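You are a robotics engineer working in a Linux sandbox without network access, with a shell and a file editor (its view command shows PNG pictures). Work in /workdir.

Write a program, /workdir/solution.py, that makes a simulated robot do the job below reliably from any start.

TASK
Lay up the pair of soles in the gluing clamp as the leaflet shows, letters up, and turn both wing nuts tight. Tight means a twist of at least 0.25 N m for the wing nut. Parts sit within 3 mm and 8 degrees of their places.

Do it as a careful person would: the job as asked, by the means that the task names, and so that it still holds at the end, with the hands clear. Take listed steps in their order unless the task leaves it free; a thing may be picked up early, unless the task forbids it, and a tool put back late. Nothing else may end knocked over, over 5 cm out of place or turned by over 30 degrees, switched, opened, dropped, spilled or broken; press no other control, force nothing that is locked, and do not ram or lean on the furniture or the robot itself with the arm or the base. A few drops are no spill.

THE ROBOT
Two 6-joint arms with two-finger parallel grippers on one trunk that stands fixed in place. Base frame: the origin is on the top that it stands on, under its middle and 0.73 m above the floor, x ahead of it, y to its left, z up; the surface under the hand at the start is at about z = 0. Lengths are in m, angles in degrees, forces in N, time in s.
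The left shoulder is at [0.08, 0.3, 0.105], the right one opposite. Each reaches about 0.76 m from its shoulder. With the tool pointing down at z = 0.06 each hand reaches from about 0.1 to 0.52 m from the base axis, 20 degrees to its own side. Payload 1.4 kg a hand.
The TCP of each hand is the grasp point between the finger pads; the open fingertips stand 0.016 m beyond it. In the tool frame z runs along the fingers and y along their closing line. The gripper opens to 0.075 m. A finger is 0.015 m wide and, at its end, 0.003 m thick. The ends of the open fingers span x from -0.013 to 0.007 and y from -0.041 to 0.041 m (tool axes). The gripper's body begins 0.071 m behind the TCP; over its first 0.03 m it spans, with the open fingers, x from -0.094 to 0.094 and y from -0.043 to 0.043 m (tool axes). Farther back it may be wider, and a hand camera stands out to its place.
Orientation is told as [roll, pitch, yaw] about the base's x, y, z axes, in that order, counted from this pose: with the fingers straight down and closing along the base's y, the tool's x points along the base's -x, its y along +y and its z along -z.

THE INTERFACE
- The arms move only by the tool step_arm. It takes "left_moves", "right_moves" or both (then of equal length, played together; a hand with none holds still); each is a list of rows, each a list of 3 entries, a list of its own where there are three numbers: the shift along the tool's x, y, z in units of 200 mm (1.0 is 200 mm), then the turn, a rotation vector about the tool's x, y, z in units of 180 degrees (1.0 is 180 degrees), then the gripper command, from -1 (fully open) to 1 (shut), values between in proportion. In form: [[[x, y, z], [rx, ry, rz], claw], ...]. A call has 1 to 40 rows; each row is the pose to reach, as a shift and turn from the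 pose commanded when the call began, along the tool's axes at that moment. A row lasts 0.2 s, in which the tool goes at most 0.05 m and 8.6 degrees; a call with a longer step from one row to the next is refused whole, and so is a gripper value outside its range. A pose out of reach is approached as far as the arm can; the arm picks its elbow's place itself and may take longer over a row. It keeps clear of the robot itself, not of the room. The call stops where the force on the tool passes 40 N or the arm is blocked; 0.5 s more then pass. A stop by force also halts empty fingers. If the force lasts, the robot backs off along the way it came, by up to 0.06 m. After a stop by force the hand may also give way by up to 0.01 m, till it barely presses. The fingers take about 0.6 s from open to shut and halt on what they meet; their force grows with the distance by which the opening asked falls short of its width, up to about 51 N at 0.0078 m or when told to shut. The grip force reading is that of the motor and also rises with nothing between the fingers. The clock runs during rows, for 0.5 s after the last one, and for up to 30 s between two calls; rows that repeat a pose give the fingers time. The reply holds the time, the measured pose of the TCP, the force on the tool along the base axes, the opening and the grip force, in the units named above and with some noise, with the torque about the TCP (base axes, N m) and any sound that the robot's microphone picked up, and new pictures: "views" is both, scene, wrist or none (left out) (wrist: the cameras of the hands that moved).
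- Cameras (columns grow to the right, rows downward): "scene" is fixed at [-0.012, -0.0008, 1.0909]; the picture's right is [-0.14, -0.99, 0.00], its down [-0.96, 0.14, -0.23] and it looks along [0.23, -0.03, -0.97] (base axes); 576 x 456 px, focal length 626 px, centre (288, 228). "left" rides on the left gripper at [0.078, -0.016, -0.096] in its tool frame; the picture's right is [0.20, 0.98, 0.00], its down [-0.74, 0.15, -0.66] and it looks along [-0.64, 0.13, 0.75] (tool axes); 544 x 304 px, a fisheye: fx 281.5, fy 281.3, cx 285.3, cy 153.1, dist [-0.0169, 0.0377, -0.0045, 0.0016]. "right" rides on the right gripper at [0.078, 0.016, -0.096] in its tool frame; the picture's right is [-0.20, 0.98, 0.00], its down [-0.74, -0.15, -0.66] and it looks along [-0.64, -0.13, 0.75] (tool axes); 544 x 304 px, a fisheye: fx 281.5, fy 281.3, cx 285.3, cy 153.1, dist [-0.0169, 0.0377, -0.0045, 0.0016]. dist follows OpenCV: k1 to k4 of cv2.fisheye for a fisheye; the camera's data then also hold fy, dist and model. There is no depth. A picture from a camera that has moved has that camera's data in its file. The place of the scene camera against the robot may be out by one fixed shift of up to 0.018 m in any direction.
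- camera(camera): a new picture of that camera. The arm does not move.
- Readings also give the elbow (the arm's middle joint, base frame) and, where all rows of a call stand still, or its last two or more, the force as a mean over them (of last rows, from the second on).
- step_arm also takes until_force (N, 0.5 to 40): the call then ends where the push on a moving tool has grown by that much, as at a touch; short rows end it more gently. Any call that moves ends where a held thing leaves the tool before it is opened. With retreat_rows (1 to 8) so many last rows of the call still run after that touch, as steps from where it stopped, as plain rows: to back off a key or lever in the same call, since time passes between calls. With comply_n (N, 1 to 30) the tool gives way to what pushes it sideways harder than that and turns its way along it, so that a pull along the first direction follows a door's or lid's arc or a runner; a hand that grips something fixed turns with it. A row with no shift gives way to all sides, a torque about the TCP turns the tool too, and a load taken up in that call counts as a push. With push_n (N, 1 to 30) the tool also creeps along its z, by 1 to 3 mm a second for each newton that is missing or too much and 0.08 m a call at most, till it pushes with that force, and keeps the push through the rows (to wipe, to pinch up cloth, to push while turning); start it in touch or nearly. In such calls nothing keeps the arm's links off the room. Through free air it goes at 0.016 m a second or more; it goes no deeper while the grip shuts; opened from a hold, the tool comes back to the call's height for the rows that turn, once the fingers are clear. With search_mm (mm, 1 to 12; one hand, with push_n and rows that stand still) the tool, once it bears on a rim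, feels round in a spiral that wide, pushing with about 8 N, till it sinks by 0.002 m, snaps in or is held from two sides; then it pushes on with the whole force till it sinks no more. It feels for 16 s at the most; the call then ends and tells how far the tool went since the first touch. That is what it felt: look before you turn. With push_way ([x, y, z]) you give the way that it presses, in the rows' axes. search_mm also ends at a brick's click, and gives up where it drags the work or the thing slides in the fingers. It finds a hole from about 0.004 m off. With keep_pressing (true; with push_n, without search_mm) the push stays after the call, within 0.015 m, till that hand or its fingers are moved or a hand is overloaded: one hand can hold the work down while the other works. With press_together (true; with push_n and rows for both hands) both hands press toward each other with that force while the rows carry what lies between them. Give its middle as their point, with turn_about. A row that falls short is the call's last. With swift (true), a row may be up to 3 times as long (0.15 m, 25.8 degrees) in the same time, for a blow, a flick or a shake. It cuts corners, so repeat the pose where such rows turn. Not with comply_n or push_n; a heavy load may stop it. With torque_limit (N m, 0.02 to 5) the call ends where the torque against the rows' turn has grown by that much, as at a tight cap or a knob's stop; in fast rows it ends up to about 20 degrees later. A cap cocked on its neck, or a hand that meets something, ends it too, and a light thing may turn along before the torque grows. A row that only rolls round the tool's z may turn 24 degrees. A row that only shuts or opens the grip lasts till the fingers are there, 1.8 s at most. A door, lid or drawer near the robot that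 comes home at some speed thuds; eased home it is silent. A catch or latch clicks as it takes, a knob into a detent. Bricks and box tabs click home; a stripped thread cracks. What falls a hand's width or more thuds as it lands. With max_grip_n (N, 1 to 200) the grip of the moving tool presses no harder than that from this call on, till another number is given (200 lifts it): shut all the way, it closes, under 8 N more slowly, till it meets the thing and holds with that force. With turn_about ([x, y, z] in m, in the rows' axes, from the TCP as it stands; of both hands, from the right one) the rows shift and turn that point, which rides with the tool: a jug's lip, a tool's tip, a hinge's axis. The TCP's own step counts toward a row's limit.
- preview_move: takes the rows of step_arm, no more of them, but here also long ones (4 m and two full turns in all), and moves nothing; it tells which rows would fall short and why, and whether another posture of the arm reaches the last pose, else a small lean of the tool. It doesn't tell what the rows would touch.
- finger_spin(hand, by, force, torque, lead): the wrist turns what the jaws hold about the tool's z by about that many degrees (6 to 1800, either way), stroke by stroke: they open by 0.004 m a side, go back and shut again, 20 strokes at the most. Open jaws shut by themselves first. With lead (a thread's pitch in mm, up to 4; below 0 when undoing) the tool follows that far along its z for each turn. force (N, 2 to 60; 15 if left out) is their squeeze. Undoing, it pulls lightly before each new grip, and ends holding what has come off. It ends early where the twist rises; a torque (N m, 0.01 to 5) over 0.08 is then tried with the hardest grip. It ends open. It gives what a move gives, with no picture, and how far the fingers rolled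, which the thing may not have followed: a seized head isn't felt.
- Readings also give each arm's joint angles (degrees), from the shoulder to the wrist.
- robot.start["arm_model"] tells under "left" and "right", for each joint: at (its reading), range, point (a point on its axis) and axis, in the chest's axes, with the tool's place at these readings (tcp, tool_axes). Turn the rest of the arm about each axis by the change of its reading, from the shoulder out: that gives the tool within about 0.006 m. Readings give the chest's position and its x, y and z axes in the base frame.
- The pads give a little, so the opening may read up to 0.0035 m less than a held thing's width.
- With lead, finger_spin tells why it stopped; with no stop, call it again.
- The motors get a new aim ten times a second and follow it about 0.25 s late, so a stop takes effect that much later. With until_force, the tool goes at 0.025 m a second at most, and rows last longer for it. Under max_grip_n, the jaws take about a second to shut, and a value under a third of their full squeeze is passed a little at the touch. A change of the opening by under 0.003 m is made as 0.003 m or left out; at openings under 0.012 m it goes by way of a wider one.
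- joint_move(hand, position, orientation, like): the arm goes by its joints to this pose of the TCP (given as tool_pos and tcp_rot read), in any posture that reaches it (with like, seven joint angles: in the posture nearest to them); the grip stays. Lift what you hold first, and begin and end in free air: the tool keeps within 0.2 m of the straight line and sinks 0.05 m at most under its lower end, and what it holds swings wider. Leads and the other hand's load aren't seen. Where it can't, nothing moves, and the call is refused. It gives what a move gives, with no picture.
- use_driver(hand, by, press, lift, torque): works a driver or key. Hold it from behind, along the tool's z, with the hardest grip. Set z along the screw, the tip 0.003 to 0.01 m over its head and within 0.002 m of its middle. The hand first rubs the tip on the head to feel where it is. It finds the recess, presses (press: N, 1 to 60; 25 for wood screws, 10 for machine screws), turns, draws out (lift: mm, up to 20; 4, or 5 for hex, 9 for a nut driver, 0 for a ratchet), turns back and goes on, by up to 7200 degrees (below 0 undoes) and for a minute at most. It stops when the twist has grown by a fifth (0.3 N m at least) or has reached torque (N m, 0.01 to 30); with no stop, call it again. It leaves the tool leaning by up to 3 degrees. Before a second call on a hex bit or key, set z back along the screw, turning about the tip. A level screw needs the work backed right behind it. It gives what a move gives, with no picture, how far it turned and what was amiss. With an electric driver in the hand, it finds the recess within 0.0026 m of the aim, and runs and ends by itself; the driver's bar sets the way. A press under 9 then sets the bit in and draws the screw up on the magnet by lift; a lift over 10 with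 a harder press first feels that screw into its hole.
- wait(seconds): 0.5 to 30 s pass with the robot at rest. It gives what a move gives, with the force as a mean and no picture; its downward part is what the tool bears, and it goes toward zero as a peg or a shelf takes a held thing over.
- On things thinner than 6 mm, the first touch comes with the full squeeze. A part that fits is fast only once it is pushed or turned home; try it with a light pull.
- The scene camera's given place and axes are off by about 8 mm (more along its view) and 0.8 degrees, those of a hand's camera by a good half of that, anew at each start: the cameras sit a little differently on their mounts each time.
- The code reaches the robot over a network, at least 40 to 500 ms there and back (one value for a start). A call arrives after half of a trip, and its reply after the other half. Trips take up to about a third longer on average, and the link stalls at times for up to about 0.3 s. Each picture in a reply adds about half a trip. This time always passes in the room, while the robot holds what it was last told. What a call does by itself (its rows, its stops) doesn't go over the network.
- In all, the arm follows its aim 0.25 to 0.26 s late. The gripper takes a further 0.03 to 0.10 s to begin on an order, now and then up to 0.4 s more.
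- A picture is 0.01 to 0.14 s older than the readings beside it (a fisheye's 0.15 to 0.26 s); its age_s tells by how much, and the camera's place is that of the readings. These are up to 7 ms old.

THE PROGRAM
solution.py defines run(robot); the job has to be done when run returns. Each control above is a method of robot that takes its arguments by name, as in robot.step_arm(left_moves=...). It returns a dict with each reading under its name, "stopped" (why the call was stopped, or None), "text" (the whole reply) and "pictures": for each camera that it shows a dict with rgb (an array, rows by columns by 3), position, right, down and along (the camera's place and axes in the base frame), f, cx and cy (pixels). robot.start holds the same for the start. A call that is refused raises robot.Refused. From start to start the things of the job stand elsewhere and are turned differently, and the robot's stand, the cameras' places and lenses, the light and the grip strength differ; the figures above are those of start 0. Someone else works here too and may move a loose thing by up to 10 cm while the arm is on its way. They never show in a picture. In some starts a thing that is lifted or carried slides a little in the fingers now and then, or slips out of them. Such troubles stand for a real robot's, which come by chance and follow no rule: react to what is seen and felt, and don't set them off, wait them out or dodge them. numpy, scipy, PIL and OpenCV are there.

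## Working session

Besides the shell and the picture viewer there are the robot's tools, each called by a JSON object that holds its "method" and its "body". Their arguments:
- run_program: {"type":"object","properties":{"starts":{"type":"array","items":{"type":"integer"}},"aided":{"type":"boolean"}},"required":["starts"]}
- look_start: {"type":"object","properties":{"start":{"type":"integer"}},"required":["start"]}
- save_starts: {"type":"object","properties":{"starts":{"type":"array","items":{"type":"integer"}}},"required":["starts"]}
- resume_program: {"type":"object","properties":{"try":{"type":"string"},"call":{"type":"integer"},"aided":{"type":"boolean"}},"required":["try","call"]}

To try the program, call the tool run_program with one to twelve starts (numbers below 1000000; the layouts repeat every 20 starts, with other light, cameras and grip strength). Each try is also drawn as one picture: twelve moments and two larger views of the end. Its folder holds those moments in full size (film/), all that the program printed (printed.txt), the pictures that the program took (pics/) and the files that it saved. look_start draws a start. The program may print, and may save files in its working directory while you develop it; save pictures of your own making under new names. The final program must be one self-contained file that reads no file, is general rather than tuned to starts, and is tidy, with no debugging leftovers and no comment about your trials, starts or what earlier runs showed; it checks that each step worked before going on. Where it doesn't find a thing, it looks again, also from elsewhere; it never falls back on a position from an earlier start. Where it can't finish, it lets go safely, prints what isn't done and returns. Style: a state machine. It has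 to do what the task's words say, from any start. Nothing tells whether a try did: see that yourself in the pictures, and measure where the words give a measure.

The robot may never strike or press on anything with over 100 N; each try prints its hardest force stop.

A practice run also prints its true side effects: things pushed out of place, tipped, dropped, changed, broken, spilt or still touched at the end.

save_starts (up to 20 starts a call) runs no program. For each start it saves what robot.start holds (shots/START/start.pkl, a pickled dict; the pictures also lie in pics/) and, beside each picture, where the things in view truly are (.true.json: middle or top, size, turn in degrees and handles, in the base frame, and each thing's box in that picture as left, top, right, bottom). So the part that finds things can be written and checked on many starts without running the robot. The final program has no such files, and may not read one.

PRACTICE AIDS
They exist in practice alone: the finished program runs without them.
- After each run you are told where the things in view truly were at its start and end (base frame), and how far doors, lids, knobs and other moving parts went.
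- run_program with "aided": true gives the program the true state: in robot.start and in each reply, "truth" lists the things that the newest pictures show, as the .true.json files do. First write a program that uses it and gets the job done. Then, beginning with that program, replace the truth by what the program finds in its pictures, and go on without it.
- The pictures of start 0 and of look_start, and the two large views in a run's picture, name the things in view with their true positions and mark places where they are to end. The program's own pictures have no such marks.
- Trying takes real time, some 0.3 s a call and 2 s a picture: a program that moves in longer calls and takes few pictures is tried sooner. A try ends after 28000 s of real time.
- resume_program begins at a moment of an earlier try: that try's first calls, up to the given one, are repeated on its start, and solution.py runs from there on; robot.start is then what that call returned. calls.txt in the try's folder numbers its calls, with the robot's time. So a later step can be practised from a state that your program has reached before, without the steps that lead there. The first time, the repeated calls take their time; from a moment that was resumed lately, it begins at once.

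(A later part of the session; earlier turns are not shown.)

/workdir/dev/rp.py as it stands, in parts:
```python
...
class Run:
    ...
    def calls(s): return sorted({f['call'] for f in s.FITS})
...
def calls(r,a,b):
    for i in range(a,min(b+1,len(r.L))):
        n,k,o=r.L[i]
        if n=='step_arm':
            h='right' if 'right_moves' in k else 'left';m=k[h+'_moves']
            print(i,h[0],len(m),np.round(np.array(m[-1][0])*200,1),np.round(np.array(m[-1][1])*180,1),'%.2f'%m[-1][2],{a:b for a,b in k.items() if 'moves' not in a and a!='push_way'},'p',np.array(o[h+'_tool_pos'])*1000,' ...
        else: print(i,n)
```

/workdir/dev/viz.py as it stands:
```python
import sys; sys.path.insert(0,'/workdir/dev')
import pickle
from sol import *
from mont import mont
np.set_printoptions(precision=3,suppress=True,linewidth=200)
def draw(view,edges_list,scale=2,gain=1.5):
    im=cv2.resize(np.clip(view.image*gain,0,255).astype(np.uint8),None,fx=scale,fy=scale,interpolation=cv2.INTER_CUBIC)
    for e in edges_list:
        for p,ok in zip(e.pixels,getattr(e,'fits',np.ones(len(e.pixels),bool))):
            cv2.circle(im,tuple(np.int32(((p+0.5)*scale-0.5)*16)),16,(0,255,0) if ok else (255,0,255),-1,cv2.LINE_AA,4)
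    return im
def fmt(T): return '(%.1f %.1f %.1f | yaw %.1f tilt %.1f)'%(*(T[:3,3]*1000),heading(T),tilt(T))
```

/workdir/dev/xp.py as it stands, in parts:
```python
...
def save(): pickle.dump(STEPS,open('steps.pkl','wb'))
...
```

View /workdir/tmp/a.png

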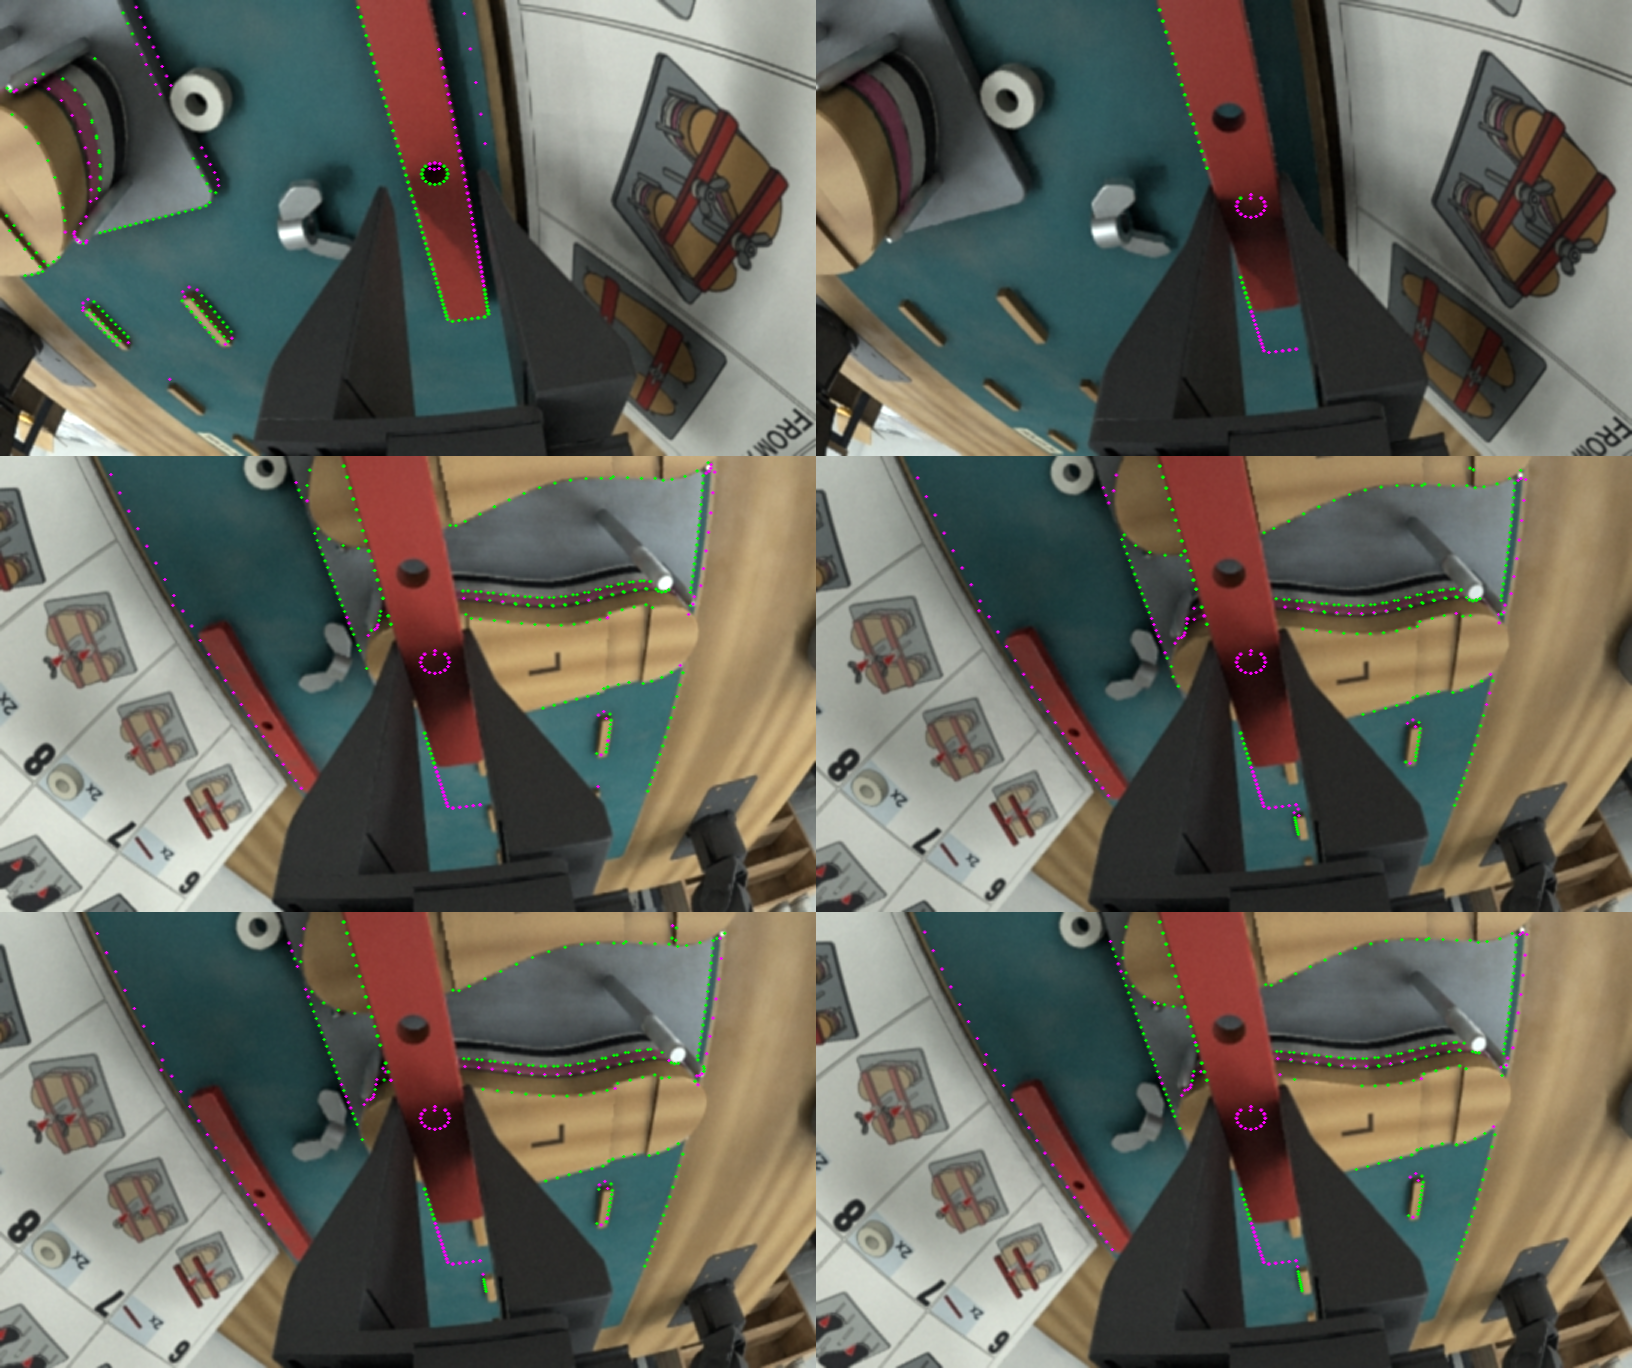

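```bash
cd /workdir; export OMP_NUM_THREADS=1 OPENBLAS_NUM_THREADS=1; cat runs/028_start104/printed.txt | head -30; sed -n 18,75p runs/028_start104/trace.txt | cut -c1-200; ls runs/028_start104 runs/028_start104/film; cd dev; python3 -c "
from rp import *
r=Run('028_start104')
calls(r,33,52)
" | cut -c1-200
```

```text
[45] The left outsole slipped out of the fingers
[90] The left outsole was not found; looking again
[124] The left outsole was not found; looking again
[158] No way found to carry the left outsole
[192] The left outsole was not found; looking again
[226] The left outsole was not found; looking again
[260] No way found to carry the left outsole
[294] The left outsole was not found; looking again
[296] Not done: left outsole, right outsole, left midsole, right midsole, left footbed, right footbed, left pad, right pad, toe bar, heel bar, toe washer, heel washer, toe nut, heel nut
[34] ## Step: left outsole
[34] leg right final grasp (-24.0 3.1 18.0 | yaw 4.8 tilt 0.0) to (291.7 -72.1 18.1 | yaw -2.2 tilt 0.1)
[36]  fit bed q0.94 n304 d2.1mm 0.9deg
[36]  fit left outsole q1.00 n61 d0.8mm 0.1deg (293.5 49.2 16.5 | yaw -5.2 tilt 0.5)
[38]  fit bed q0.94 n242 d0.7mm 0.2deg
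[38]  fit left outsole q1.00 n68 d0.8mm 0.1deg (294.0 48.9 16.2 | yaw -5.3 tilt 0.5)
[43]  fit left outsole q0.82 n39 d1.7mm 1.5deg (295.0 49.9 34.1 | yaw -5.5 tilt 1.1)
[43] grip width 50.4 inhand (-23.8 3.0 20.8 | yaw 4.8 tilt 1.3)
[44] STOP stopped in row 12 (right hand): the held thing left the tool; the commanded pose is now the measured one
[44] carry -> plan
[44] leg right final grasp (-23.8 3.0 20.8 | yaw 4.8 tilt 1.3) to (291.3 -72.7 18.1 | yaw -2.2 tilt 0.1)
[45] carry -> dropped
[45] ## The left outsole slipped out of the fingers
[47] dropped -> search
[50]  fit bed q0.69 n292 d1.3mm 0.3deg
[52]  fit bed q0.74 n253 d0.7mm 0.1deg
[54]  fit bed q0.82 n298 d1.5mm 0.2deg
[56]  fit bed q0.68 n324 d1.2mm 0.3deg
[56]    cand left outsole q0.55 (344.3 -49.0 8.0 | yaw -5.2 tilt 14.1)
[56] search -> survey
[90] survey: bed (289.7 -124.6 10.1 | yaw -2.2 tilt 0.1) board (339.6 -126.7 -0.1 | yaw -2.2 tilt 0.1) 
     left outsole LOST 
     right outsole (273.0 -493.6 17.1 | yaw 0.9 tilt 0.2) 
     left midsole (282.2 -299.7 16.7 | yaw -0.3 tilt 0.3) 
     right midsole (301.3 247.6 16.8 | yaw -4.3 tilt 0.0) 
     left footbed (299.3 150.4 17.4 | yaw -4.5 tilt 0.5) 
     right footbed (277.0 -395.8 16.9 | yaw -0.4 tilt 0.1) 
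     left pad (462.6 195.4 8.7 | yaw 87.7 tilt 0.4) 
     right pad (465.3 -464.3 9.9 | yaw 133.6 tilt 0.1) 
     bar (472.8 -236.9 9.4 | yaw -92.4 tilt 0.3) 
     bar (480.8 -26.8 9.4 | yaw 87.9 tilt 0.2) 
     washer (416.8 -113.3 9.6 | yaw -55.0 tilt 0.0) 
     washer (406.2 -308.4 9.7 | yaw -163.2 tilt 0.0) 
     nut (423.1 -250.2 9.9 | yaw 87.9 tilt 0.0) 
     nut (432.6 -10.0 9.8 | yaw 87.9 tilt 0.0)
[90] survey -> plan
[90] ## The left outsole was not found; looking again
[90] plan -> survey
[124] survey: bed (289.6 -124.4 10.2 | yaw -2.2 tilt 0.2) board (339.6 -127.0 -0.1 | yaw -2.2 tilt 0.1) 
     left outsole LOST 
     right outsole (273.6 -494.4 16.9 | yaw 0.5 tilt 0.0) 
     left midsole (281.7 -300.1 16.5 | yaw -0.2 tilt 0.2) 
     right midsole (302.7 246.5 16.8 | yaw -4.1 tilt 0.3) 
     left footbed (298.0 145.9 17.7 | yaw -4.2 tilt 0.3) 
     right footbed (276.9 -396.1 16.9 | yaw -0.2 tilt 0.1) 
     left pad (462.9 194.7 8.9 | yaw 87.7 tilt 0.3) 
     right pad (467.1 -462.8 9.9 | yaw 134.0 tilt 0.1) 
     bar (480.1 -26.5 9.4 | yaw -92.6 tilt 0.2) 
     bar (473.0 -237.5 9.4 | yaw 87.5 tilt 0.3) 
     washer (416.6 -114.2 9.5 | yaw 162.6 tilt 0.0) 
     washer (406.5 -308.4 9.5 | yaw -156.4 tilt 0.0) 
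     nut (432.5 -9.6 9.7 | yaw 87.9 tilt 0.0) 
     nut (423.5 -251.1 9.7 | yaw 87.7 tilt 0.1)
[124] survey -> plan
[124] ## The left outsole was not found; looking again
[124] plan -> survey
[158] survey: bed (289.7 -124.6 10.2 | yaw -2.2 tilt 0.2) board (339.6 -126.8 -0.2 | yaw -2.2 tilt 0.1) 
     left outsole (441.8 -17.2 60.2 | yaw -60.2 tilt 39.4) 
runs/028_start104:
calls.txt
film
film.png
fits.pkl
log.pkl
pics
printed.txt
solution.py
steps.pkl
trace.txt

runs/028_start104/film:
00_0s.png
01_27s.png
02_48s.png
03_103s.png
04_135s.png
05_169s.png
06_245s.png
07_324s.png
08_417s.png
09_538s.png
10_640s.png
11_798s.png
33 r 15 [ 149.8 -119.8   -5.1] [ 9.7 -8.9 69.4] -1.00 {} p [ 379.1 -118.   145.5] F [-2.3, -1.3, -2.1] T [-0.03, 0.01, 0.0] w 0.0749 0.0 
34 camera
35 r 17 [ 58.3 217.6  41.9] [ 1.8 12.3 17.5] -0.95 {} p [262.5  69.8  90. ] F [1.7, 1.7, 1.9] T [-0.03, 0.02, 0.02] w 0.0749 0.0 
36 camera
37 r 5 [ 0.2  0.  37.1] [-0.9 -0.1  0.2] -0.63 {} p [264.6  70.3  52.8] F [0.3, 0.9, 0.6] T [0.0, 0.01, -0.03] w 0.0611 0.0 
38 camera
39 r 3 [ 0.1 -0.2  8.7] [-0.1  0.1  0. ] -0.63 {} p [264.   68.9  43.1] F [1.5, 2.2, 1.7] T [0.0, 0.0, 0.02] w 0.0611 0.1 
40 r 3 [0.3 0.2 5.1] [-0.   0.  -0.1] -0.63 {} p [264.5  70.3  38.8] F [0.4, 0.7, 2.0] T [0.0, 0.01, -0.03] w 0.0611 0.1 
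41 r 2 [0. 0. 0.] [0. 0. 0.] 1.00 {'max_grip_n': 30} p [264.1  70.5  38.8] F [-0.2, -0.8, -0.1] T [0.05, 0.02, -0.02] w 0.0504 26.9 
42 r 5 [ -0.5   0.6 -20.2] [-0.2 -0.1 -0. ] 1.00 {} p [264.3  70.5  58.1] F [2.2, 4.3, -0.4] T [0.01, 0.03, 0.0] w 0.0504 27.0 
43 camera
44 r 15 [   0.1 -124.6  -36.9] [ 1.4  1.2 -3.2] 1.00 {} p [266.5 -55.  121.8] F [-1.2, -0.8, -0.7] T [-0.02, 0.01, 0.0] w 0.0307 0.0 stopped in row 12 (right hand): the held thing left the tool; the c
45 r 6 [ 0.6 -0.5 31.3] [-0.2  0.2  0. ] 1.00 {} p [266.6 -55.6  92.7] F [-0.5, 0.0, 1.2] T [-0.02, 0.01, -0.02] w 0.0 15.9 
46 r 2 [0. 0. 0.] [0. 0. 0.] -0.57 {'max_grip_n': 200} p [266.7 -55.9  91.8] F [-1.8, -1.6, -1.0] T [-0.03, 0.0, -0.01] w 0.0588 0.1 
47 r 5 [ -0.3  -0.3 -20.5] [-0.1 -0.   0. ] -0.57 {} p [266.8 -55.9 111.1] F [0.9, -0.7, -1.4] T [0.03, -0.01, 0.04] w 0.0588 0.0 
48 r 2 [ -0.4   0.1 -14.8] [ 0.   0.1 -0. ] -0.57 {} p [266.4 -55.9 126.4] F [-2.6, -2.8, -2.3] T [0.03, -0.01, 0.03] w 0.0588 0.0 
49 r 9 [ -8.4 -17.9  -0.5] [  0.5  -1.2 -41.9] -1.00 {} p [276.2 -72.8 125.9] F [2.4, 0.8, 0.1] T [0.01, 0.02, -0.03] w 0.0749 0.0 
50 camera
51 r 12 [ -0.7 -34.9  -1.9] [  0.1  -0.2 -60.2] -1.00 {} p [302.7 -95.9 129.2] F [2.6, 2.1, 0.4] T [0.03, 0.02, 0.0] w 0.0749 0.1 
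52 camera
```

```bash
cd /workdir; export OMP_NUM_THREADS=1 OPENBLAS_NUM_THREADS=1; cd dev; python3 -c "
from rp import *
from PIL import Image
r=Run('028_start104')
ims=[cv2.resize(r.L[c][2]['pictures']['right']['rgb'],None,fx=1.5,fy=1.5) for c in (50,52,54,56)]
Image.fromarray(np.hstack([np.vstack(ims[0::2]),np.vstack(ims[1::2])])).save('/workdir/tmp/a.png')
"; cat /workdir/dev/truth.py | head -60
```

```text
from viz import *
import json,glob
def layout(s):
    out=[]
    for f in sorted(glob.glob(f'/workdir/shots/{s}/pics/*.true.json')):
        d=json.load(open(f)); d=d if isinstance(d,list) else d.get('things',d.get('truth'))
        for t in d:
            if not any(t['name']==o['name'] and np.allclose(t['centre'],o['centre'],atol=.003) for o in out): out.append(t)
    return out
KIND={'outsole':'outsole','midsole':'midsole','footbed':'footbed','pad':'pad','bar':'bar','washer':'washer','nut':'nut','clamp bed':'bed','board':'board'}
def kind_of(t):
    k=[v for n,v in KIND.items() if t['name'].endswith(n)]
    if not k: return None,0
    return k[0],(1 if 'left' in t['name'] else -1 if 'right' in t['name'] else 0)
def pose_of(t):
    k,side=kind_of(t);c=t['centre'];z=t['foot_top_z'][0]
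    if k=='bed': return flat(c[0],c[1],.01,t['yaw']+90)
    if k=='board': return flat(c[0],c[1],0,t['yaw']+90)
    if k=='nut' and t['tilt']>45: return flat(*c[:2],.0185,t['yaw'])@turn(0,90)@shift(z=-.0115)@turn(2,14)
    return flat(c[0],c[1],z,t['yaw'])
def bodies_of(T):
    out=[]
    for t in T:
        k,side=kind_of(t)
        if k: out.append((Body(k,k,side),pose_of(t)))
    if not any(b.kind=='board' for b,_ in out):
        c=[t for t in T if t['name']=='black left outsole'][0]['centre'];out.append((Body('board','board'),flat(c[0]+.052,c[1]-.174,0,0)))
    return out
```

View /workdir/tmp/a.png

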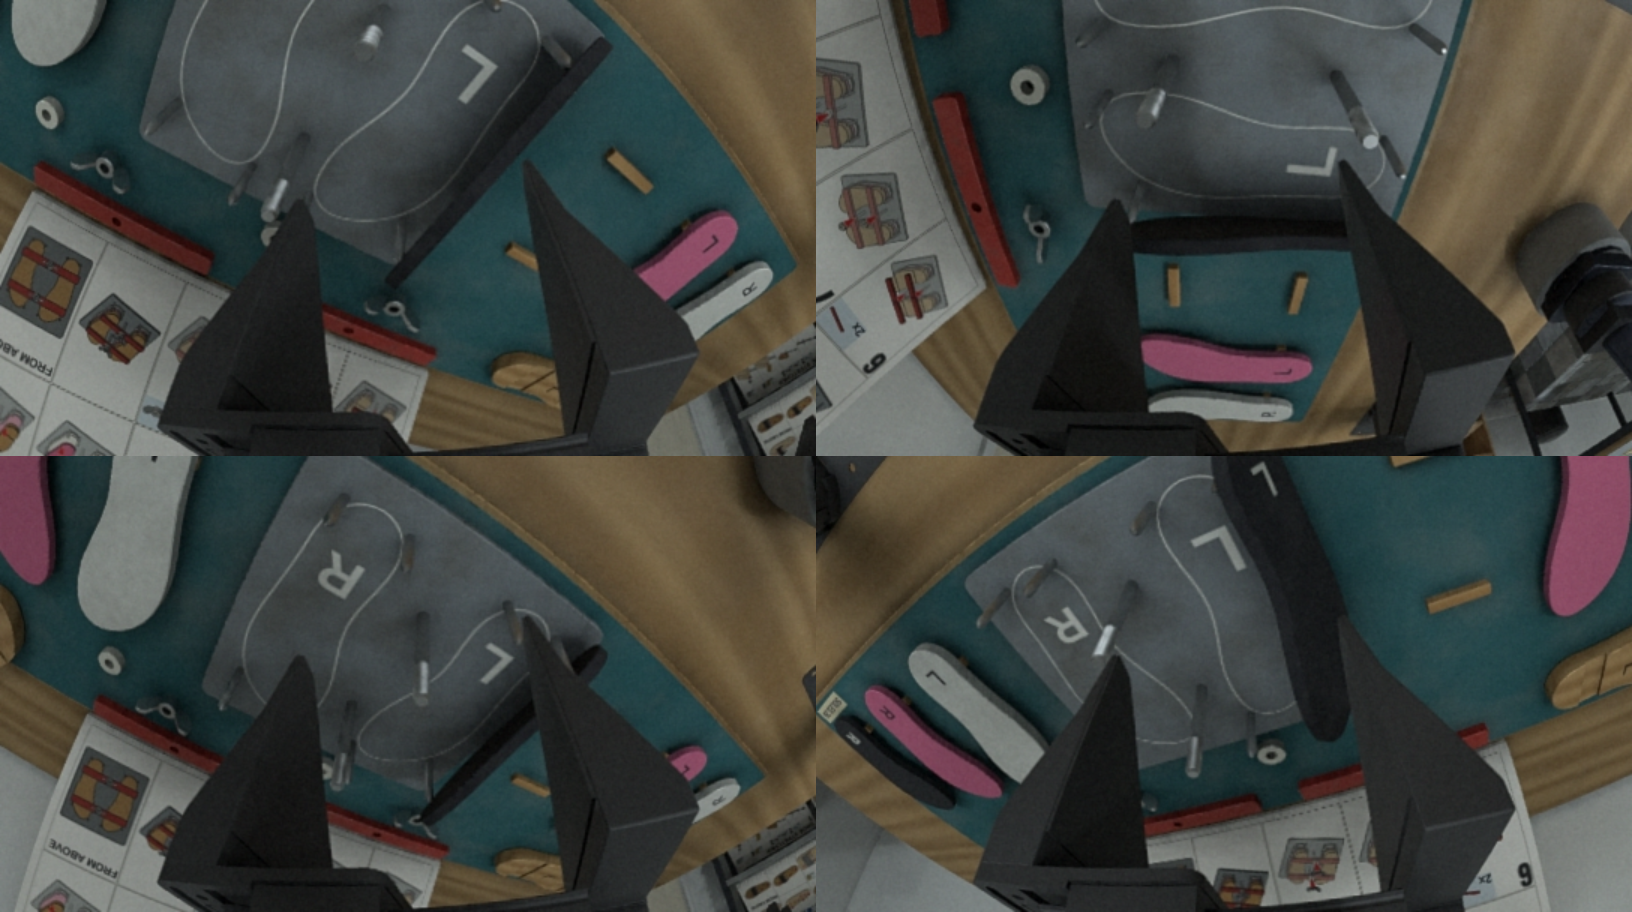

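View /workdir/runs/028_start104/film/11_798s.png

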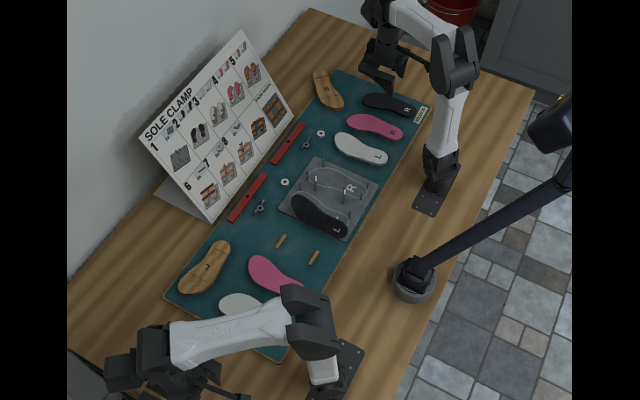

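```bash
cd /workdir; for d in runs/02[2-8]*; do n=$(grep -c "left the tool" $d/trace.txt 2>/dev/null); if [ "$n" != "0" ] && [ -n "$n" ]; then echo "== $d"; grep -A14 "left the tool" $d/trace.txt | grep -v "fit bed" | grep -E "STOP|cand|slipped|not found|survey:|SOUND" | cut -c1-150 | head -12; fi; done; ls runs | tr '\n' ' '
```

```text
== runs/022_start4
[438] STOP stopped in row 12 (right hand): the held thing left the tool; the commanded pose is now the measured one
[451] survey: bed (292.9 -120.8 10.3 | yaw -2.1 tilt 0.1) board (342.3 -123.2 -0.1 | yaw -1.7 tilt 0.0) 
[451] ## The washer slipped out of the fingers
[458]    cand washer q0.87 (406.6 -297.6 17.9 | yaw -150.7 tilt 0.1)
[696] STOP stopped in row 8 (right hand): the held thing left the tool; the commanded pose is now the measured one
[730] survey: bed (292.0 -121.6 10.3 | yaw -2.2 tilt 0.1) board (341.0 -125.2 -0.2 | yaw -1.9 tilt 0.1) 
[730] ## The washer slipped out of the fingers
[732] survey: bed (292.0 -121.6 10.3 | yaw -2.2 tilt 0.1) board (341.0 -125.2 -0.2 | yaw -1.9 tilt 0.1) 
== runs/023_start45
[70] STOP stopped in row 5 (right hand): the held thing left the tool; the commanded pose is now the measured one
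[72] ## The right outsole slipped out of the fingers
[83]    cand right outsole q0.63 (272.9 -490.8 16.8 | yaw 2.9 tilt 0.1)
[83]    cand right outsole q0.63 (273.1 -490.8 16.8 | yaw 2.6 tilt 0.2)
[83]    cand right outsole q0.61 (272.4 -490.7 16.9 | yaw 2.7 tilt 0.1)
[83]    cand right outsole q0.63 (273.2 -490.8 16.8 | yaw 2.6 tilt 0.2)
== runs/028_start104
[44] STOP stopped in row 12 (right hand): the held thing left the tool; the commanded pose is now the measured one
[45] ## The left outsole slipped out of the fingers
[56]    cand left outsole q0.55 (344.3 -49.0 8.0 | yaw -5.2 tilt 14.1)
[90] survey: bed (289.7 -124.6 10.1 | yaw -2.2 tilt 0.1) board (339.6 -126.7 -0.1 | yaw -2.2 tilt 0.1) 
== runs/028_start112
[70] STOP stopped in row 5 (right hand): the held thing left the tool; the commanded pose is now the measured one
[70] ## The right outsole slipped out of the fingers
[77]    cand right outsole q0.93 (278.4 -534.4 17.0 | yaw 3.8 tilt 0.1)
[77]    cand right outsole q1.00 (279.6 -534.1 17.1 | yaw 3.4 tilt 0.1)
== runs/028_start114
[45] STOP stopped in row 11 (left hand): the held thing left the tool; the commanded pose is now the measured one
[45] ## The left outsole slipped out of the fingers
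[52]    cand left outsole q0.58 (258.3 82.1 18.2 | yaw 2.8 tilt 0.0)
[52]    cand left outsole q0.90 (259.2 86.6 17.9 | yaw 3.6 tilt 0.1)
[52]    cand left outsole q0.57 (257.8 82.0 18.2 | yaw 3.0 tilt 0.0)
[52]    cand left outsole q0.90 (259.1 86.6 17.9 | yaw 3.6 tilt 0.1)
[59] STOP stopped in row 2 (left hand): the held thing left the tool; the commanded pose is now the measured one
[66]    cand left outsole q0.86 (260.0 89.1 18.3 | yaw 5.0 tilt 0.0)
[66]    cand left outsole q0.70 (259.0 86.6 17.9 | yaw 4.3 tilt 0.1)
== runs/028_start117
[73] STOP stopped in row 4 (right hand): the held thing left the tool; the commanded pose is now the measured one
[74] ## The right outsole slipped out of the fingers
[85]    cand right outsole q0.70 (220.6 -434.4 17.1 | yaw 4.5 tilt 0.1)
[85]    cand right outsole q0.70 (220.8 -434.9 17.0 | yaw 5.1 tilt 0.1)
[85]    cand right outsole q0.70 (220.7 -435.0 17.0 | yaw 5.4 tilt 0.1)
[85]    cand right outsole q0.63 (221.9 -413.8 31.4 | yaw -16.3 tilt 12.0)
[85]    cand right outsole q0.71 (219.5 -437.7 14.8 | yaw 10.5 tilt 4.5)
[246] STOP stopped in row 6 (right hand): the held thing left the tool; the commanded pose is now the measured one
[247] ## The right footbed slipped out of the fingers
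[254]    cand right footbed q0.93 (231.7 -334.6 16.9 | yaw 2.1 tilt 0.0)
[254]    cand right footbed q0.85 (231.3 -331.2 17.0 | yaw -1.6 tilt 0.1)
[290] STOP stopped in row 5 (left hand): the held thing left the tool; the commanded pose is now the measured one
020_start4 021_start20 021_start21 021_start29 021_start35 021_start38 021_start39 022_start4 023_start42 023_start43 023_start45 023_start46 023_start47 023_start48 024_start46 025_start46 026_start46 027_start100 027_start102 027_start103 027_start105 027_start107 027_start108 027_start109 027_start115 028_start101 028_start104 028_start106 028_start110 028_start111 028_start112 028_start113 028_start114 028_start116 028_start117 028_start118 028_start119 
```

```bash
cd /workdir; sed -n 140,305p src/a_shapes.py; cat src/b_arm.py
```

```text
HUB_RADIUS, HUB_TOP, LEAD_IN = 8.5 * MM, 11 * MM, 5.2 * MM
BATTEN_X = np.array([-99, -3]) * MM
BATTEN_Y = np.array([-371, -273, -175, 175, 273, 371]) * MM


def sole_outline(side, count=64):
    """Anticlockwise outline with the toe toward +x; side is 1 for left, -1 for right."""
    ring = np.vstack([LEFT_SOLE, LEFT_SOLE[:1]])
    run = np.r_[0, np.cumsum(length(np.diff(ring, axis=0)))]
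    points = CubicSpline(run, ring, bc_type="periodic")(np.arange(count) * run[-1] / count)
    return (points * [1, side])[::side]


def circle(radius, middle=(0, 0), count=20):
    angles = np.arange(count) * 2 * np.pi / count
    return np.c_[np.cos(angles), np.sin(angles)] * radius / np.cos(np.pi / count) + middle


def oblong(size, corner=0.5 * MM):
    angles = np.linspace(0, 90, 5 if corner > MM else 2)
    arcs = [np.c_[np.cos((angles + 90 * k) * RAD), np.sin((angles + 90 * k) * RAD)] * corner
            + (np.divide(size, 2) - corner) * signs
            for k, signs in enumerate([(1, 1), (-1, 1), (-1, -1), (1, -1)])]
    return np.vstack(arcs)


def slab(ring, low, high):
    """The part of an outline between two values of x."""
    kept = []
    for a, b in zip(ring, np.roll(ring, -1, axis=0)):
        if low <= a[0] <= high:
            kept.append(a)
        kept += [a + (b - a) * (x - a[0]) / (b[0] - a[0]) for x in (low, high)
                 if (a[0] - x) * (b[0] - x) < 0]
    return np.array(kept)


def spread(ring, step):
    """Points about `step` apart on a closed outline, with their directions."""
    sides = np.roll(ring, -1, axis=0) - ring
    counts = np.round(length(sides) / step).astype(int)
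    counts[(counts == 0) & (length(sides) > 1.2 * MM)] = 1
    points = [a + side * (k + 0.5) / n for a, side, n in zip(ring, sides, counts) for k in range(n)]
    return np.array(points), np.repeat(unit(sides), counts, axis=0)


class Prism:
    """An outline, with holes running clockwise, drawn out along z."""

    def __init__(self, rings, low, high, colour, place=None, step=5 * MM):
        self.rings, self.low, self.high, self.colour = rings, low, high, colour
        self.place = np.eye(4) if place is None else place
        self.corners = np.vstack(rings)
        self.sides = np.vstack([np.roll(r, -1, axis=0) - r for r in rings])
        self.before = np.vstack([r - np.roll(r, 1, axis=0) for r in rings])
        self.points, self.ways = map(np.vstack, zip(*(spread(r, step) for r in rings)))
        self.box = np.array([[*self.corners.min(0), low], [*self.corners.max(0), high]])

    def edges(self, eye):
        """Points and directions of the edges that may show from the eye."""
        def facing(points, ways):
            return ways[:, 1] * (eye[0] - points[:, 0]) > ways[:, 0] * (eye[1] - points[:, 1])

        walls = facing(self.points, self.ways)
        points, ways = [], []
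        faces = [(self.high, walls | (eye[2] > self.high)), (self.low, walls | (eye[2] < self.low))]
        for z, shown in faces[:1 + (self.high - self.low > MM)]:
            points.append(np.c_[self.points[shown], np.full(shown.sum(), z)])
            ways.append(np.c_[self.ways[shown], np.zeros(shown.sum())])
        rims = self.corners[facing(self.corners, self.sides) != facing(self.corners, self.before)]
        for z in np.arange(self.low + 3 * MM, self.high - 2 * MM, 4 * MM):
            points.append(np.c_[rims, np.full(len(rims), z)])
            ways.append(np.tile([0, 0, 1.0], (len(rims), 1)))
        return np.vstack(points), np.vstack(ways)

    def hit(self, eye, rays):
        """Indices of the rays that meet the prism, their range, and whether on a wall."""
        low, high = (self.box - eye)[..., None] / np.where(np.abs(rays) < 1e-9, 1e-9, rays).T.copy()
        enter, leave = np.minimum(low, high), np.maximum(low, high)
        near = np.flatnonzero(np.maximum(enter.max(0), 0) < leave.min(0))
        if not len(near):
            return near, np.zeros(0), np.zeros(0, bool)
        rays, enter, leave = rays[near], enter[2, near, None], leave[2, near, None]
        offset = self.corners - eye[:2]
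        cross = rays[:, :1] * self.sides[:, 1] - rays[:, 1:2] * self.sides[:, 0] + 1e-15
        share = (offset[:, 0] * rays[:, 1:2] - offset[:, 1] * rays[:, :1]) / cross
        reach = (offset[:, 0] * self.sides[:, 1] - offset[:, 1] * self.sides[:, 0]) / cross
        reach = np.where((share >= 0) & (share < 1), reach, np.inf)
        on_face = (reach < enter).sum(1) % 2 == 1
        walls = np.where((reach >= np.maximum(enter, 0)) & (reach < leave), reach, np.inf)
        return near, np.where(on_face, enter[:, 0], walls.min(1, initial=np.inf)), ~on_face

    def samples(self, step):
        """Points on both faces, about `step` apart."""
        rim = spread(self.rings[0], step)[0] if len(self.rings[0]) < 20 else self.rings[0]
        inner = np.vstack([rim.mean(0) + scale * (rim - rim.mean(0)) for scale in (1, 0.75, 0.45)])
        return np.vstack([np.c_[inner, np.full(len(inner), self.low)], np.c_[rim, np.full(len(rim), self.high)]])


def build(kind, side, squash=1.0):
    """The prisms of a thing, whose origin is the middle of its underside; foam narrows in a grip."""
    if kind == "board":
        return [Prism([oblong(BOARD_SIZE - 10 * MM)], BOARD_Z - 0.01 * MM, BOARD_Z, "mat", step=12 * MM),
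                Prism([oblong(BOARD_SIZE)], 0, BOARD_Z - 0.01 * MM, "table", step=1)] + [
            Prism([oblong((8 * MM, 44 * MM)) + (x, y)], BOARD_Z, BATTEN_Z, "wood")
            for x in BATTEN_X for y in BATTEN_Y]
    if kind == "bed":
        pins = [Prism([circle(3 * MM, pin * [1, y], 12)], PLATE, PIN_TOP - 3 * MM, "metal")
                for pin in PINS for y in (1, -1)]
        studs = [Prism([circle(4 * MM, (x, 0), 16)], PLATE, STUD_TOP - 0.5 * MM, "metal")
                 for x in (STUD_X, -STUD_X)]
        return [Prism([oblong((0.2, 0.2), 8 * MM)], 0, PLATE, "steel", step=4 * MM)] + pins + studs
    if kind == "nut":
        hub = Prism([circle(HUB_RADIUS), circle(4 * MM, count=12)[::-1]], 0, HUB_TOP, "zinc", step=2 * MM)
        return [hub] + [Prism([WING], -1.7 * MM, 1.7 * MM, "zinc", place=turn(2, yaw) @ turn(0, 90),
                              step=2 * MM) for yaw in (0, 180)]
    high = THICKNESS[kind]
    hole = circle(4.5 * MM, count=16)[::-1]
    if kind == "washer":
        return [Prism([circle(11 * MM, count=32), hole], 0, high, "white", step=2 * MM)]
    if kind == "bar":
        return [Prism([oblong((169.4 * MM, 19.9 * MM)), hole], 0, high, "red", step=3 * MM)]
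    ring = sole_outline(side) * [1, squash]
    if kind == "pad":
        inner, outer = STUD_X - 10.5 * MM, STUD_X + 10.5 * MM
        return [Prism([ring], 0, high - GROOVE_DEPTH, "wood")] + [
            Prism([slab(ring, *span)], high - GROOVE_DEPTH, high, "wood")
            for span in ((-1, -outer), (-inner, inner), (outer, 1))]
    return [Prism([ring], 0, high, {"outsole": "black", "midsole": "white", "footbed": "pink"}[kind])]


def resting(kind):
    """The ways in which a thing may lie on a level surface."""
    lying = shift(z=HUB_RADIUS) @ turn(0, 90) @ shift(z=-HUB_TOP)
    return [np.eye(4)] + [lying @ turn(2, roll) for roll in (0, -14, 14) if kind == "nut"]


class Body:
    """A thing with a pose in the frame of its parent: the room, the bed or a hand."""

    def __init__(self, name, kind, side=0):
        self.name, self.kind, self.side = name, kind, side
        self.prisms = build(kind, side)
        self.points = np.vstack([carry(prism.place, prism.samples(6 * MM)) for prism in self.prisms])
        self.parent = self.local = self.slot = None

    @property
    def known(self):
        return self.local is not None and (self.parent is None or self.parent.known)

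    @property
    def pose(self):
        return self.local if self.parent is None else self.parent.pose @ self.local

    def motion(self, size):
        """The body's world twist for each entry of the filter's state."""
        columns = np.zeros((6, size)) if self.parent is None else self.parent.motion(size)
        axes = np.eye(3) if self.parent is None else self.parent.pose[:3, :3]
        columns[:, self.slot] = twists(axes, self.pose[:3, 3])
        return columns

    def solids(self, pose=None):
        pose = self.pose if pose is None else pose
        return [(prism, pose @ prism.place) for prism in self.prisms]


# ---------------------------------------------------------------- arms

JOINT_LOW = np.array([-148, -88, 2, -88, 2, -118.0])
JOINT_HIGH = np.array([173, 118, 175, 88, 178, 118.0])
UPPER_ARM, FOREARM, WRIST_DROP = 0.264, np.array([0.245, 0, 0.06]), 0.074
FULL_SPAN = UPPER_ARM + length(FOREARM)
WRIST_TO_TCP = np.array([0.044, 0, 0.1663])
DOWN = turn(1, 180)
FULL_OPENING, TIP = 75 * MM, 16 * MM
# One finger's rim in the tool frame, y counted from its gripping face.
FINGER = np.array([(-62.4, 3, -49), (-5.8, 0, 14), (5.4, 0, 16), (6.5, 2.5, 16), (7.2, 7.2, -12.5),
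                   (7.2, 25.7, -57), (8, 25.7, -66), (-64, 33, -60)]) * MM
FINGER_PIECES = ([0, 1, 2, 3, 4], [0, 4, 5, 6, 7])
# A hand's entries in the filter: joint offsets, sag under weight, camera mount, joint play.
OFFSETS, SAG, MOUNT, PLAY = slice(0, 6), slice(6, 9), slice(9, 15), slice(15, 21)
PLAY_SIGMA = np.array([0.2, 0.2, 0.25, 0.2, 0.2, 0.2])
HAND_SIGMA = np.r_[[2.0] * 6, [0.2] * 3, [4 * MM] * 3, [0.35] * 3, PLAY_SIGMA]


def tool_at(point, yaw, pitch=0.0, roll=0.0):
    return shift(*point) @ turn(2, yaw) @ turn(1, pitch) @ turn(0, roll) @ DOWN


class Arm:
    """Kinematics of one arm; side is 1 for the left and -1 for the right."""

    def __init__(self, side):
        self.side = side
        self.base = np.array([0.06, 0.3 * side, 0.105])

    def chain(self, joints):
        """The tool's pose and the point and axis of each joint."""
        links = [(self.base, 2, -self.side, 0), ((0.02, 0, 0), 1, 1, 0), ((0, 0, UPPER_ARM), 1, 1, 90),
                 (FOREARM, 1, 1, 90), ((0, 0, -WRIST_DROP), 0, self.side, 90), ((0, 0, 0), 2, self.side, 0)]
        pose, points, axes = np.eye(4), [], []
        for angle, (offset, axis, sense, zero) in zip(joints, links):
            pose = pose @ shift(*offset) @ turn(axis, sense * (angle - zero))
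            points.append(pose[:3, 3])
            axes.append(sense * pose[:3, axis])
        return pose @ DOWN @ shift(*WRIST_TO_TCP), np.array(points), np.array(axes)

    def posture(self, poses):
        """The wrist's place, and the tool's pitch, roll and spin against the arm's plane."""
        wrist = poses[..., :3, 3] - poses[..., :3, :3] @ WRIST_TO_TCP - self.base
        out = unit(wrist[..., :2])[..., None]
        axes = poses[..., :3, :3] * np.diag(DOWN)[:3]
        ahead = out[..., 0, :] * axes[..., 0, :] + out[..., 1, :] * axes[..., 1, :]
        aside = out[..., 0, :] * axes[..., 1, :] - out[..., 1, :] * axes[..., 0, :]
        angles = [np.arctan2(ahead[..., 2], axes[..., 2, 2]), np.arcsin(np.clip(-aside[..., 2], -1, 1)),
                  np.arctan2(aside[..., 0], aside[..., 1])]
        return np.concatenate([wrist, np.stack(angles, axis=-1) / RAD], axis=-1)

    def posed(self, posture):
        """The tool's pose in a posture."""
        bearing = np.arctan2(posture[1], posture[0]) / RAD
        return (flat(*(self.base + posture[:3]), bearing) @ turn(1, posture[3]) @ turn(0, posture[4])
                @ turn(2, posture[5]) @ DOWN @ shift(*WRIST_TO_TCP))

    def solve(self, poses, longest=FULL_SPAN):
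        """Joint angles for tool poses, and by how much the arm falls short of its longest span."""
        x, y, z, pitch, roll, spin = np.moveaxis(self.posture(poses), -1, 0)
        out = np.hypot(x, y) - 0.02 + WRIST_DROP * np.sin(pitch * RAD)
        up = z + WRIST_DROP * np.cos(pitch * RAD)
        span, fore = np.minimum(np.hypot(out, up), longest), length(FOREARM)
        rise = np.arccos(np.clip((UPPER_ARM ** 2 + span ** 2 - fore ** 2) / (2 * UPPER_ARM * span), -1, 1))
        bend = np.arccos(np.clip((span ** 2 - UPPER_ARM ** 2 - fore ** 2) / (2 * UPPER_ARM * fore), -1, 1))
        shoulder = (np.arctan2(out, up) - rise) / RAD
        elbow = (bend + np.arctan2(FOREARM[2], FOREARM[0])) / RAD
        joints = [-self.side * np.arctan2(y, x) / RAD, shoulder, elbow, pitch - shoulder - elbow + 180,
                  90 + self.side * roll, self.side * spin]
        return np.stack(joints, axis=-1), longest - np.hypot(out, up)

    def loads(self, joints):
        """Rough torque of the arm's own weight at each joint, sorted by the SAG entries."""
        pose, points, axes = self.chain(joints)
        masses = [(1.2, (points[1] + points[2]) / 2, 2), (1.0, (points[2] + points[3]) / 2, 3),
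                  (0.6, points[3], 4), (1.1, carry(pose, (-0.044, 0, -0.125)), 6)]
        table = np.zeros((6, 3))
        for joint, column in ((1, 0), (2, 1), (3, 2), (4, 2)):
            lever = sum(mass * (point - points[joint]) for mass, point, carriers in masses if joint < carriers)
            table[joint, column] = 9.8 * (lever[0] * axes[joint][1] - lever[1] * axes[joint][0])
        return table


class Hand(Arm):
    """An arm with its estimated errors, which turn readings into true poses and back."""

    known = True

    def __init__(self, side, start):
        super().__init__(side)
        self.name = "left" if side > 0 else "right"
        self.errors = np.zeros(len(HAND_SIGMA))
        self.slot = self.held = self.gain = None
        self.read(start)
        self.aim, self.claw = self.reading, self.width
        picture = start["pictures"][self.name]
        camera = shift(*picture["position"])
        camera[:3, :3] = Rotation.from_matrix(np.c_[picture["right"], picture["down"], picture["along"]]).as_matrix()
        self.mount = inverse(self.reading) @ camera

    def read(self, reply):
        self.reading = self.chain(np.delete(reply[self.name + "_joint angles"], 2))[0]
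        self.reading[:3, 3] = reply[self.name + "_tool_pos"]
        self.joints = self.solve(self.reading)[0]
        self.width = reply[self.name + "_width"]
        self.force = np.array(reply.get(self.name + "_mean force", reply[self.name + "_contact_force"]))
        self.torque = np.array(reply[self.name + "_torque"])

    def error_at(self, joints):
        return self.errors[OFFSETS] + self.loads(joints) @ self.errors[SAG] + self.errors[PLAY]

    def pose_at(self, joints):
        return self.chain(joints + self.error_at(joints))[0]

    @property
    def pose(self):
        return self.pose_at(self.joints)

    def camera_at(self, joints):
        return self.pose_at(joints) @ nudged(self.mount, self.errors[MOUNT])

    def joints_for(self, pose):
        """The readings at which the tool truly has this pose, or comes nearest to it."""
        joints = self.solve(pose, FULL_SPAN - 3 * MM)[0]
        return np.clip(joints - self.error_at(joints - self.errors[OFFSETS]), JOINT_LOW + 0.5, JOINT_HIGH - 0.5)

    def room(self, poses):
        """Degrees left to the nearest joint limit at true poses; 1.5 mm of reach count as one."""
        joints, spare = self.solve(poses, FULL_SPAN - 3 * MM)
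        joints = joints - self.errors[OFFSETS]
        return np.minimum(np.minimum(joints - JOINT_LOW, JOINT_HIGH - joints).min(-1), spare / (1.5 * MM))

    def motion(self, size):
        """The tool's world twist for each entry of the filter's state."""
        _, points, axes = self.chain(self.joints + self.error_at(self.joints))
        screws = np.vstack([np.cross(points, axes).T, axes.T]) * RAD
        columns = np.zeros((6, size))
        own = columns[:, self.slot]
        own[:, OFFSETS] = own[:, PLAY] = screws
        own[:, SAG] = screws @ self.loads(self.joints)
        return columns

    def camera_motion(self, size):
        columns = self.motion(size)
        columns[:, self.slot][:, MOUNT] = twists(self.pose[:3, :3], self.camera_at(self.joints)[:3, 3])
        return columns
```

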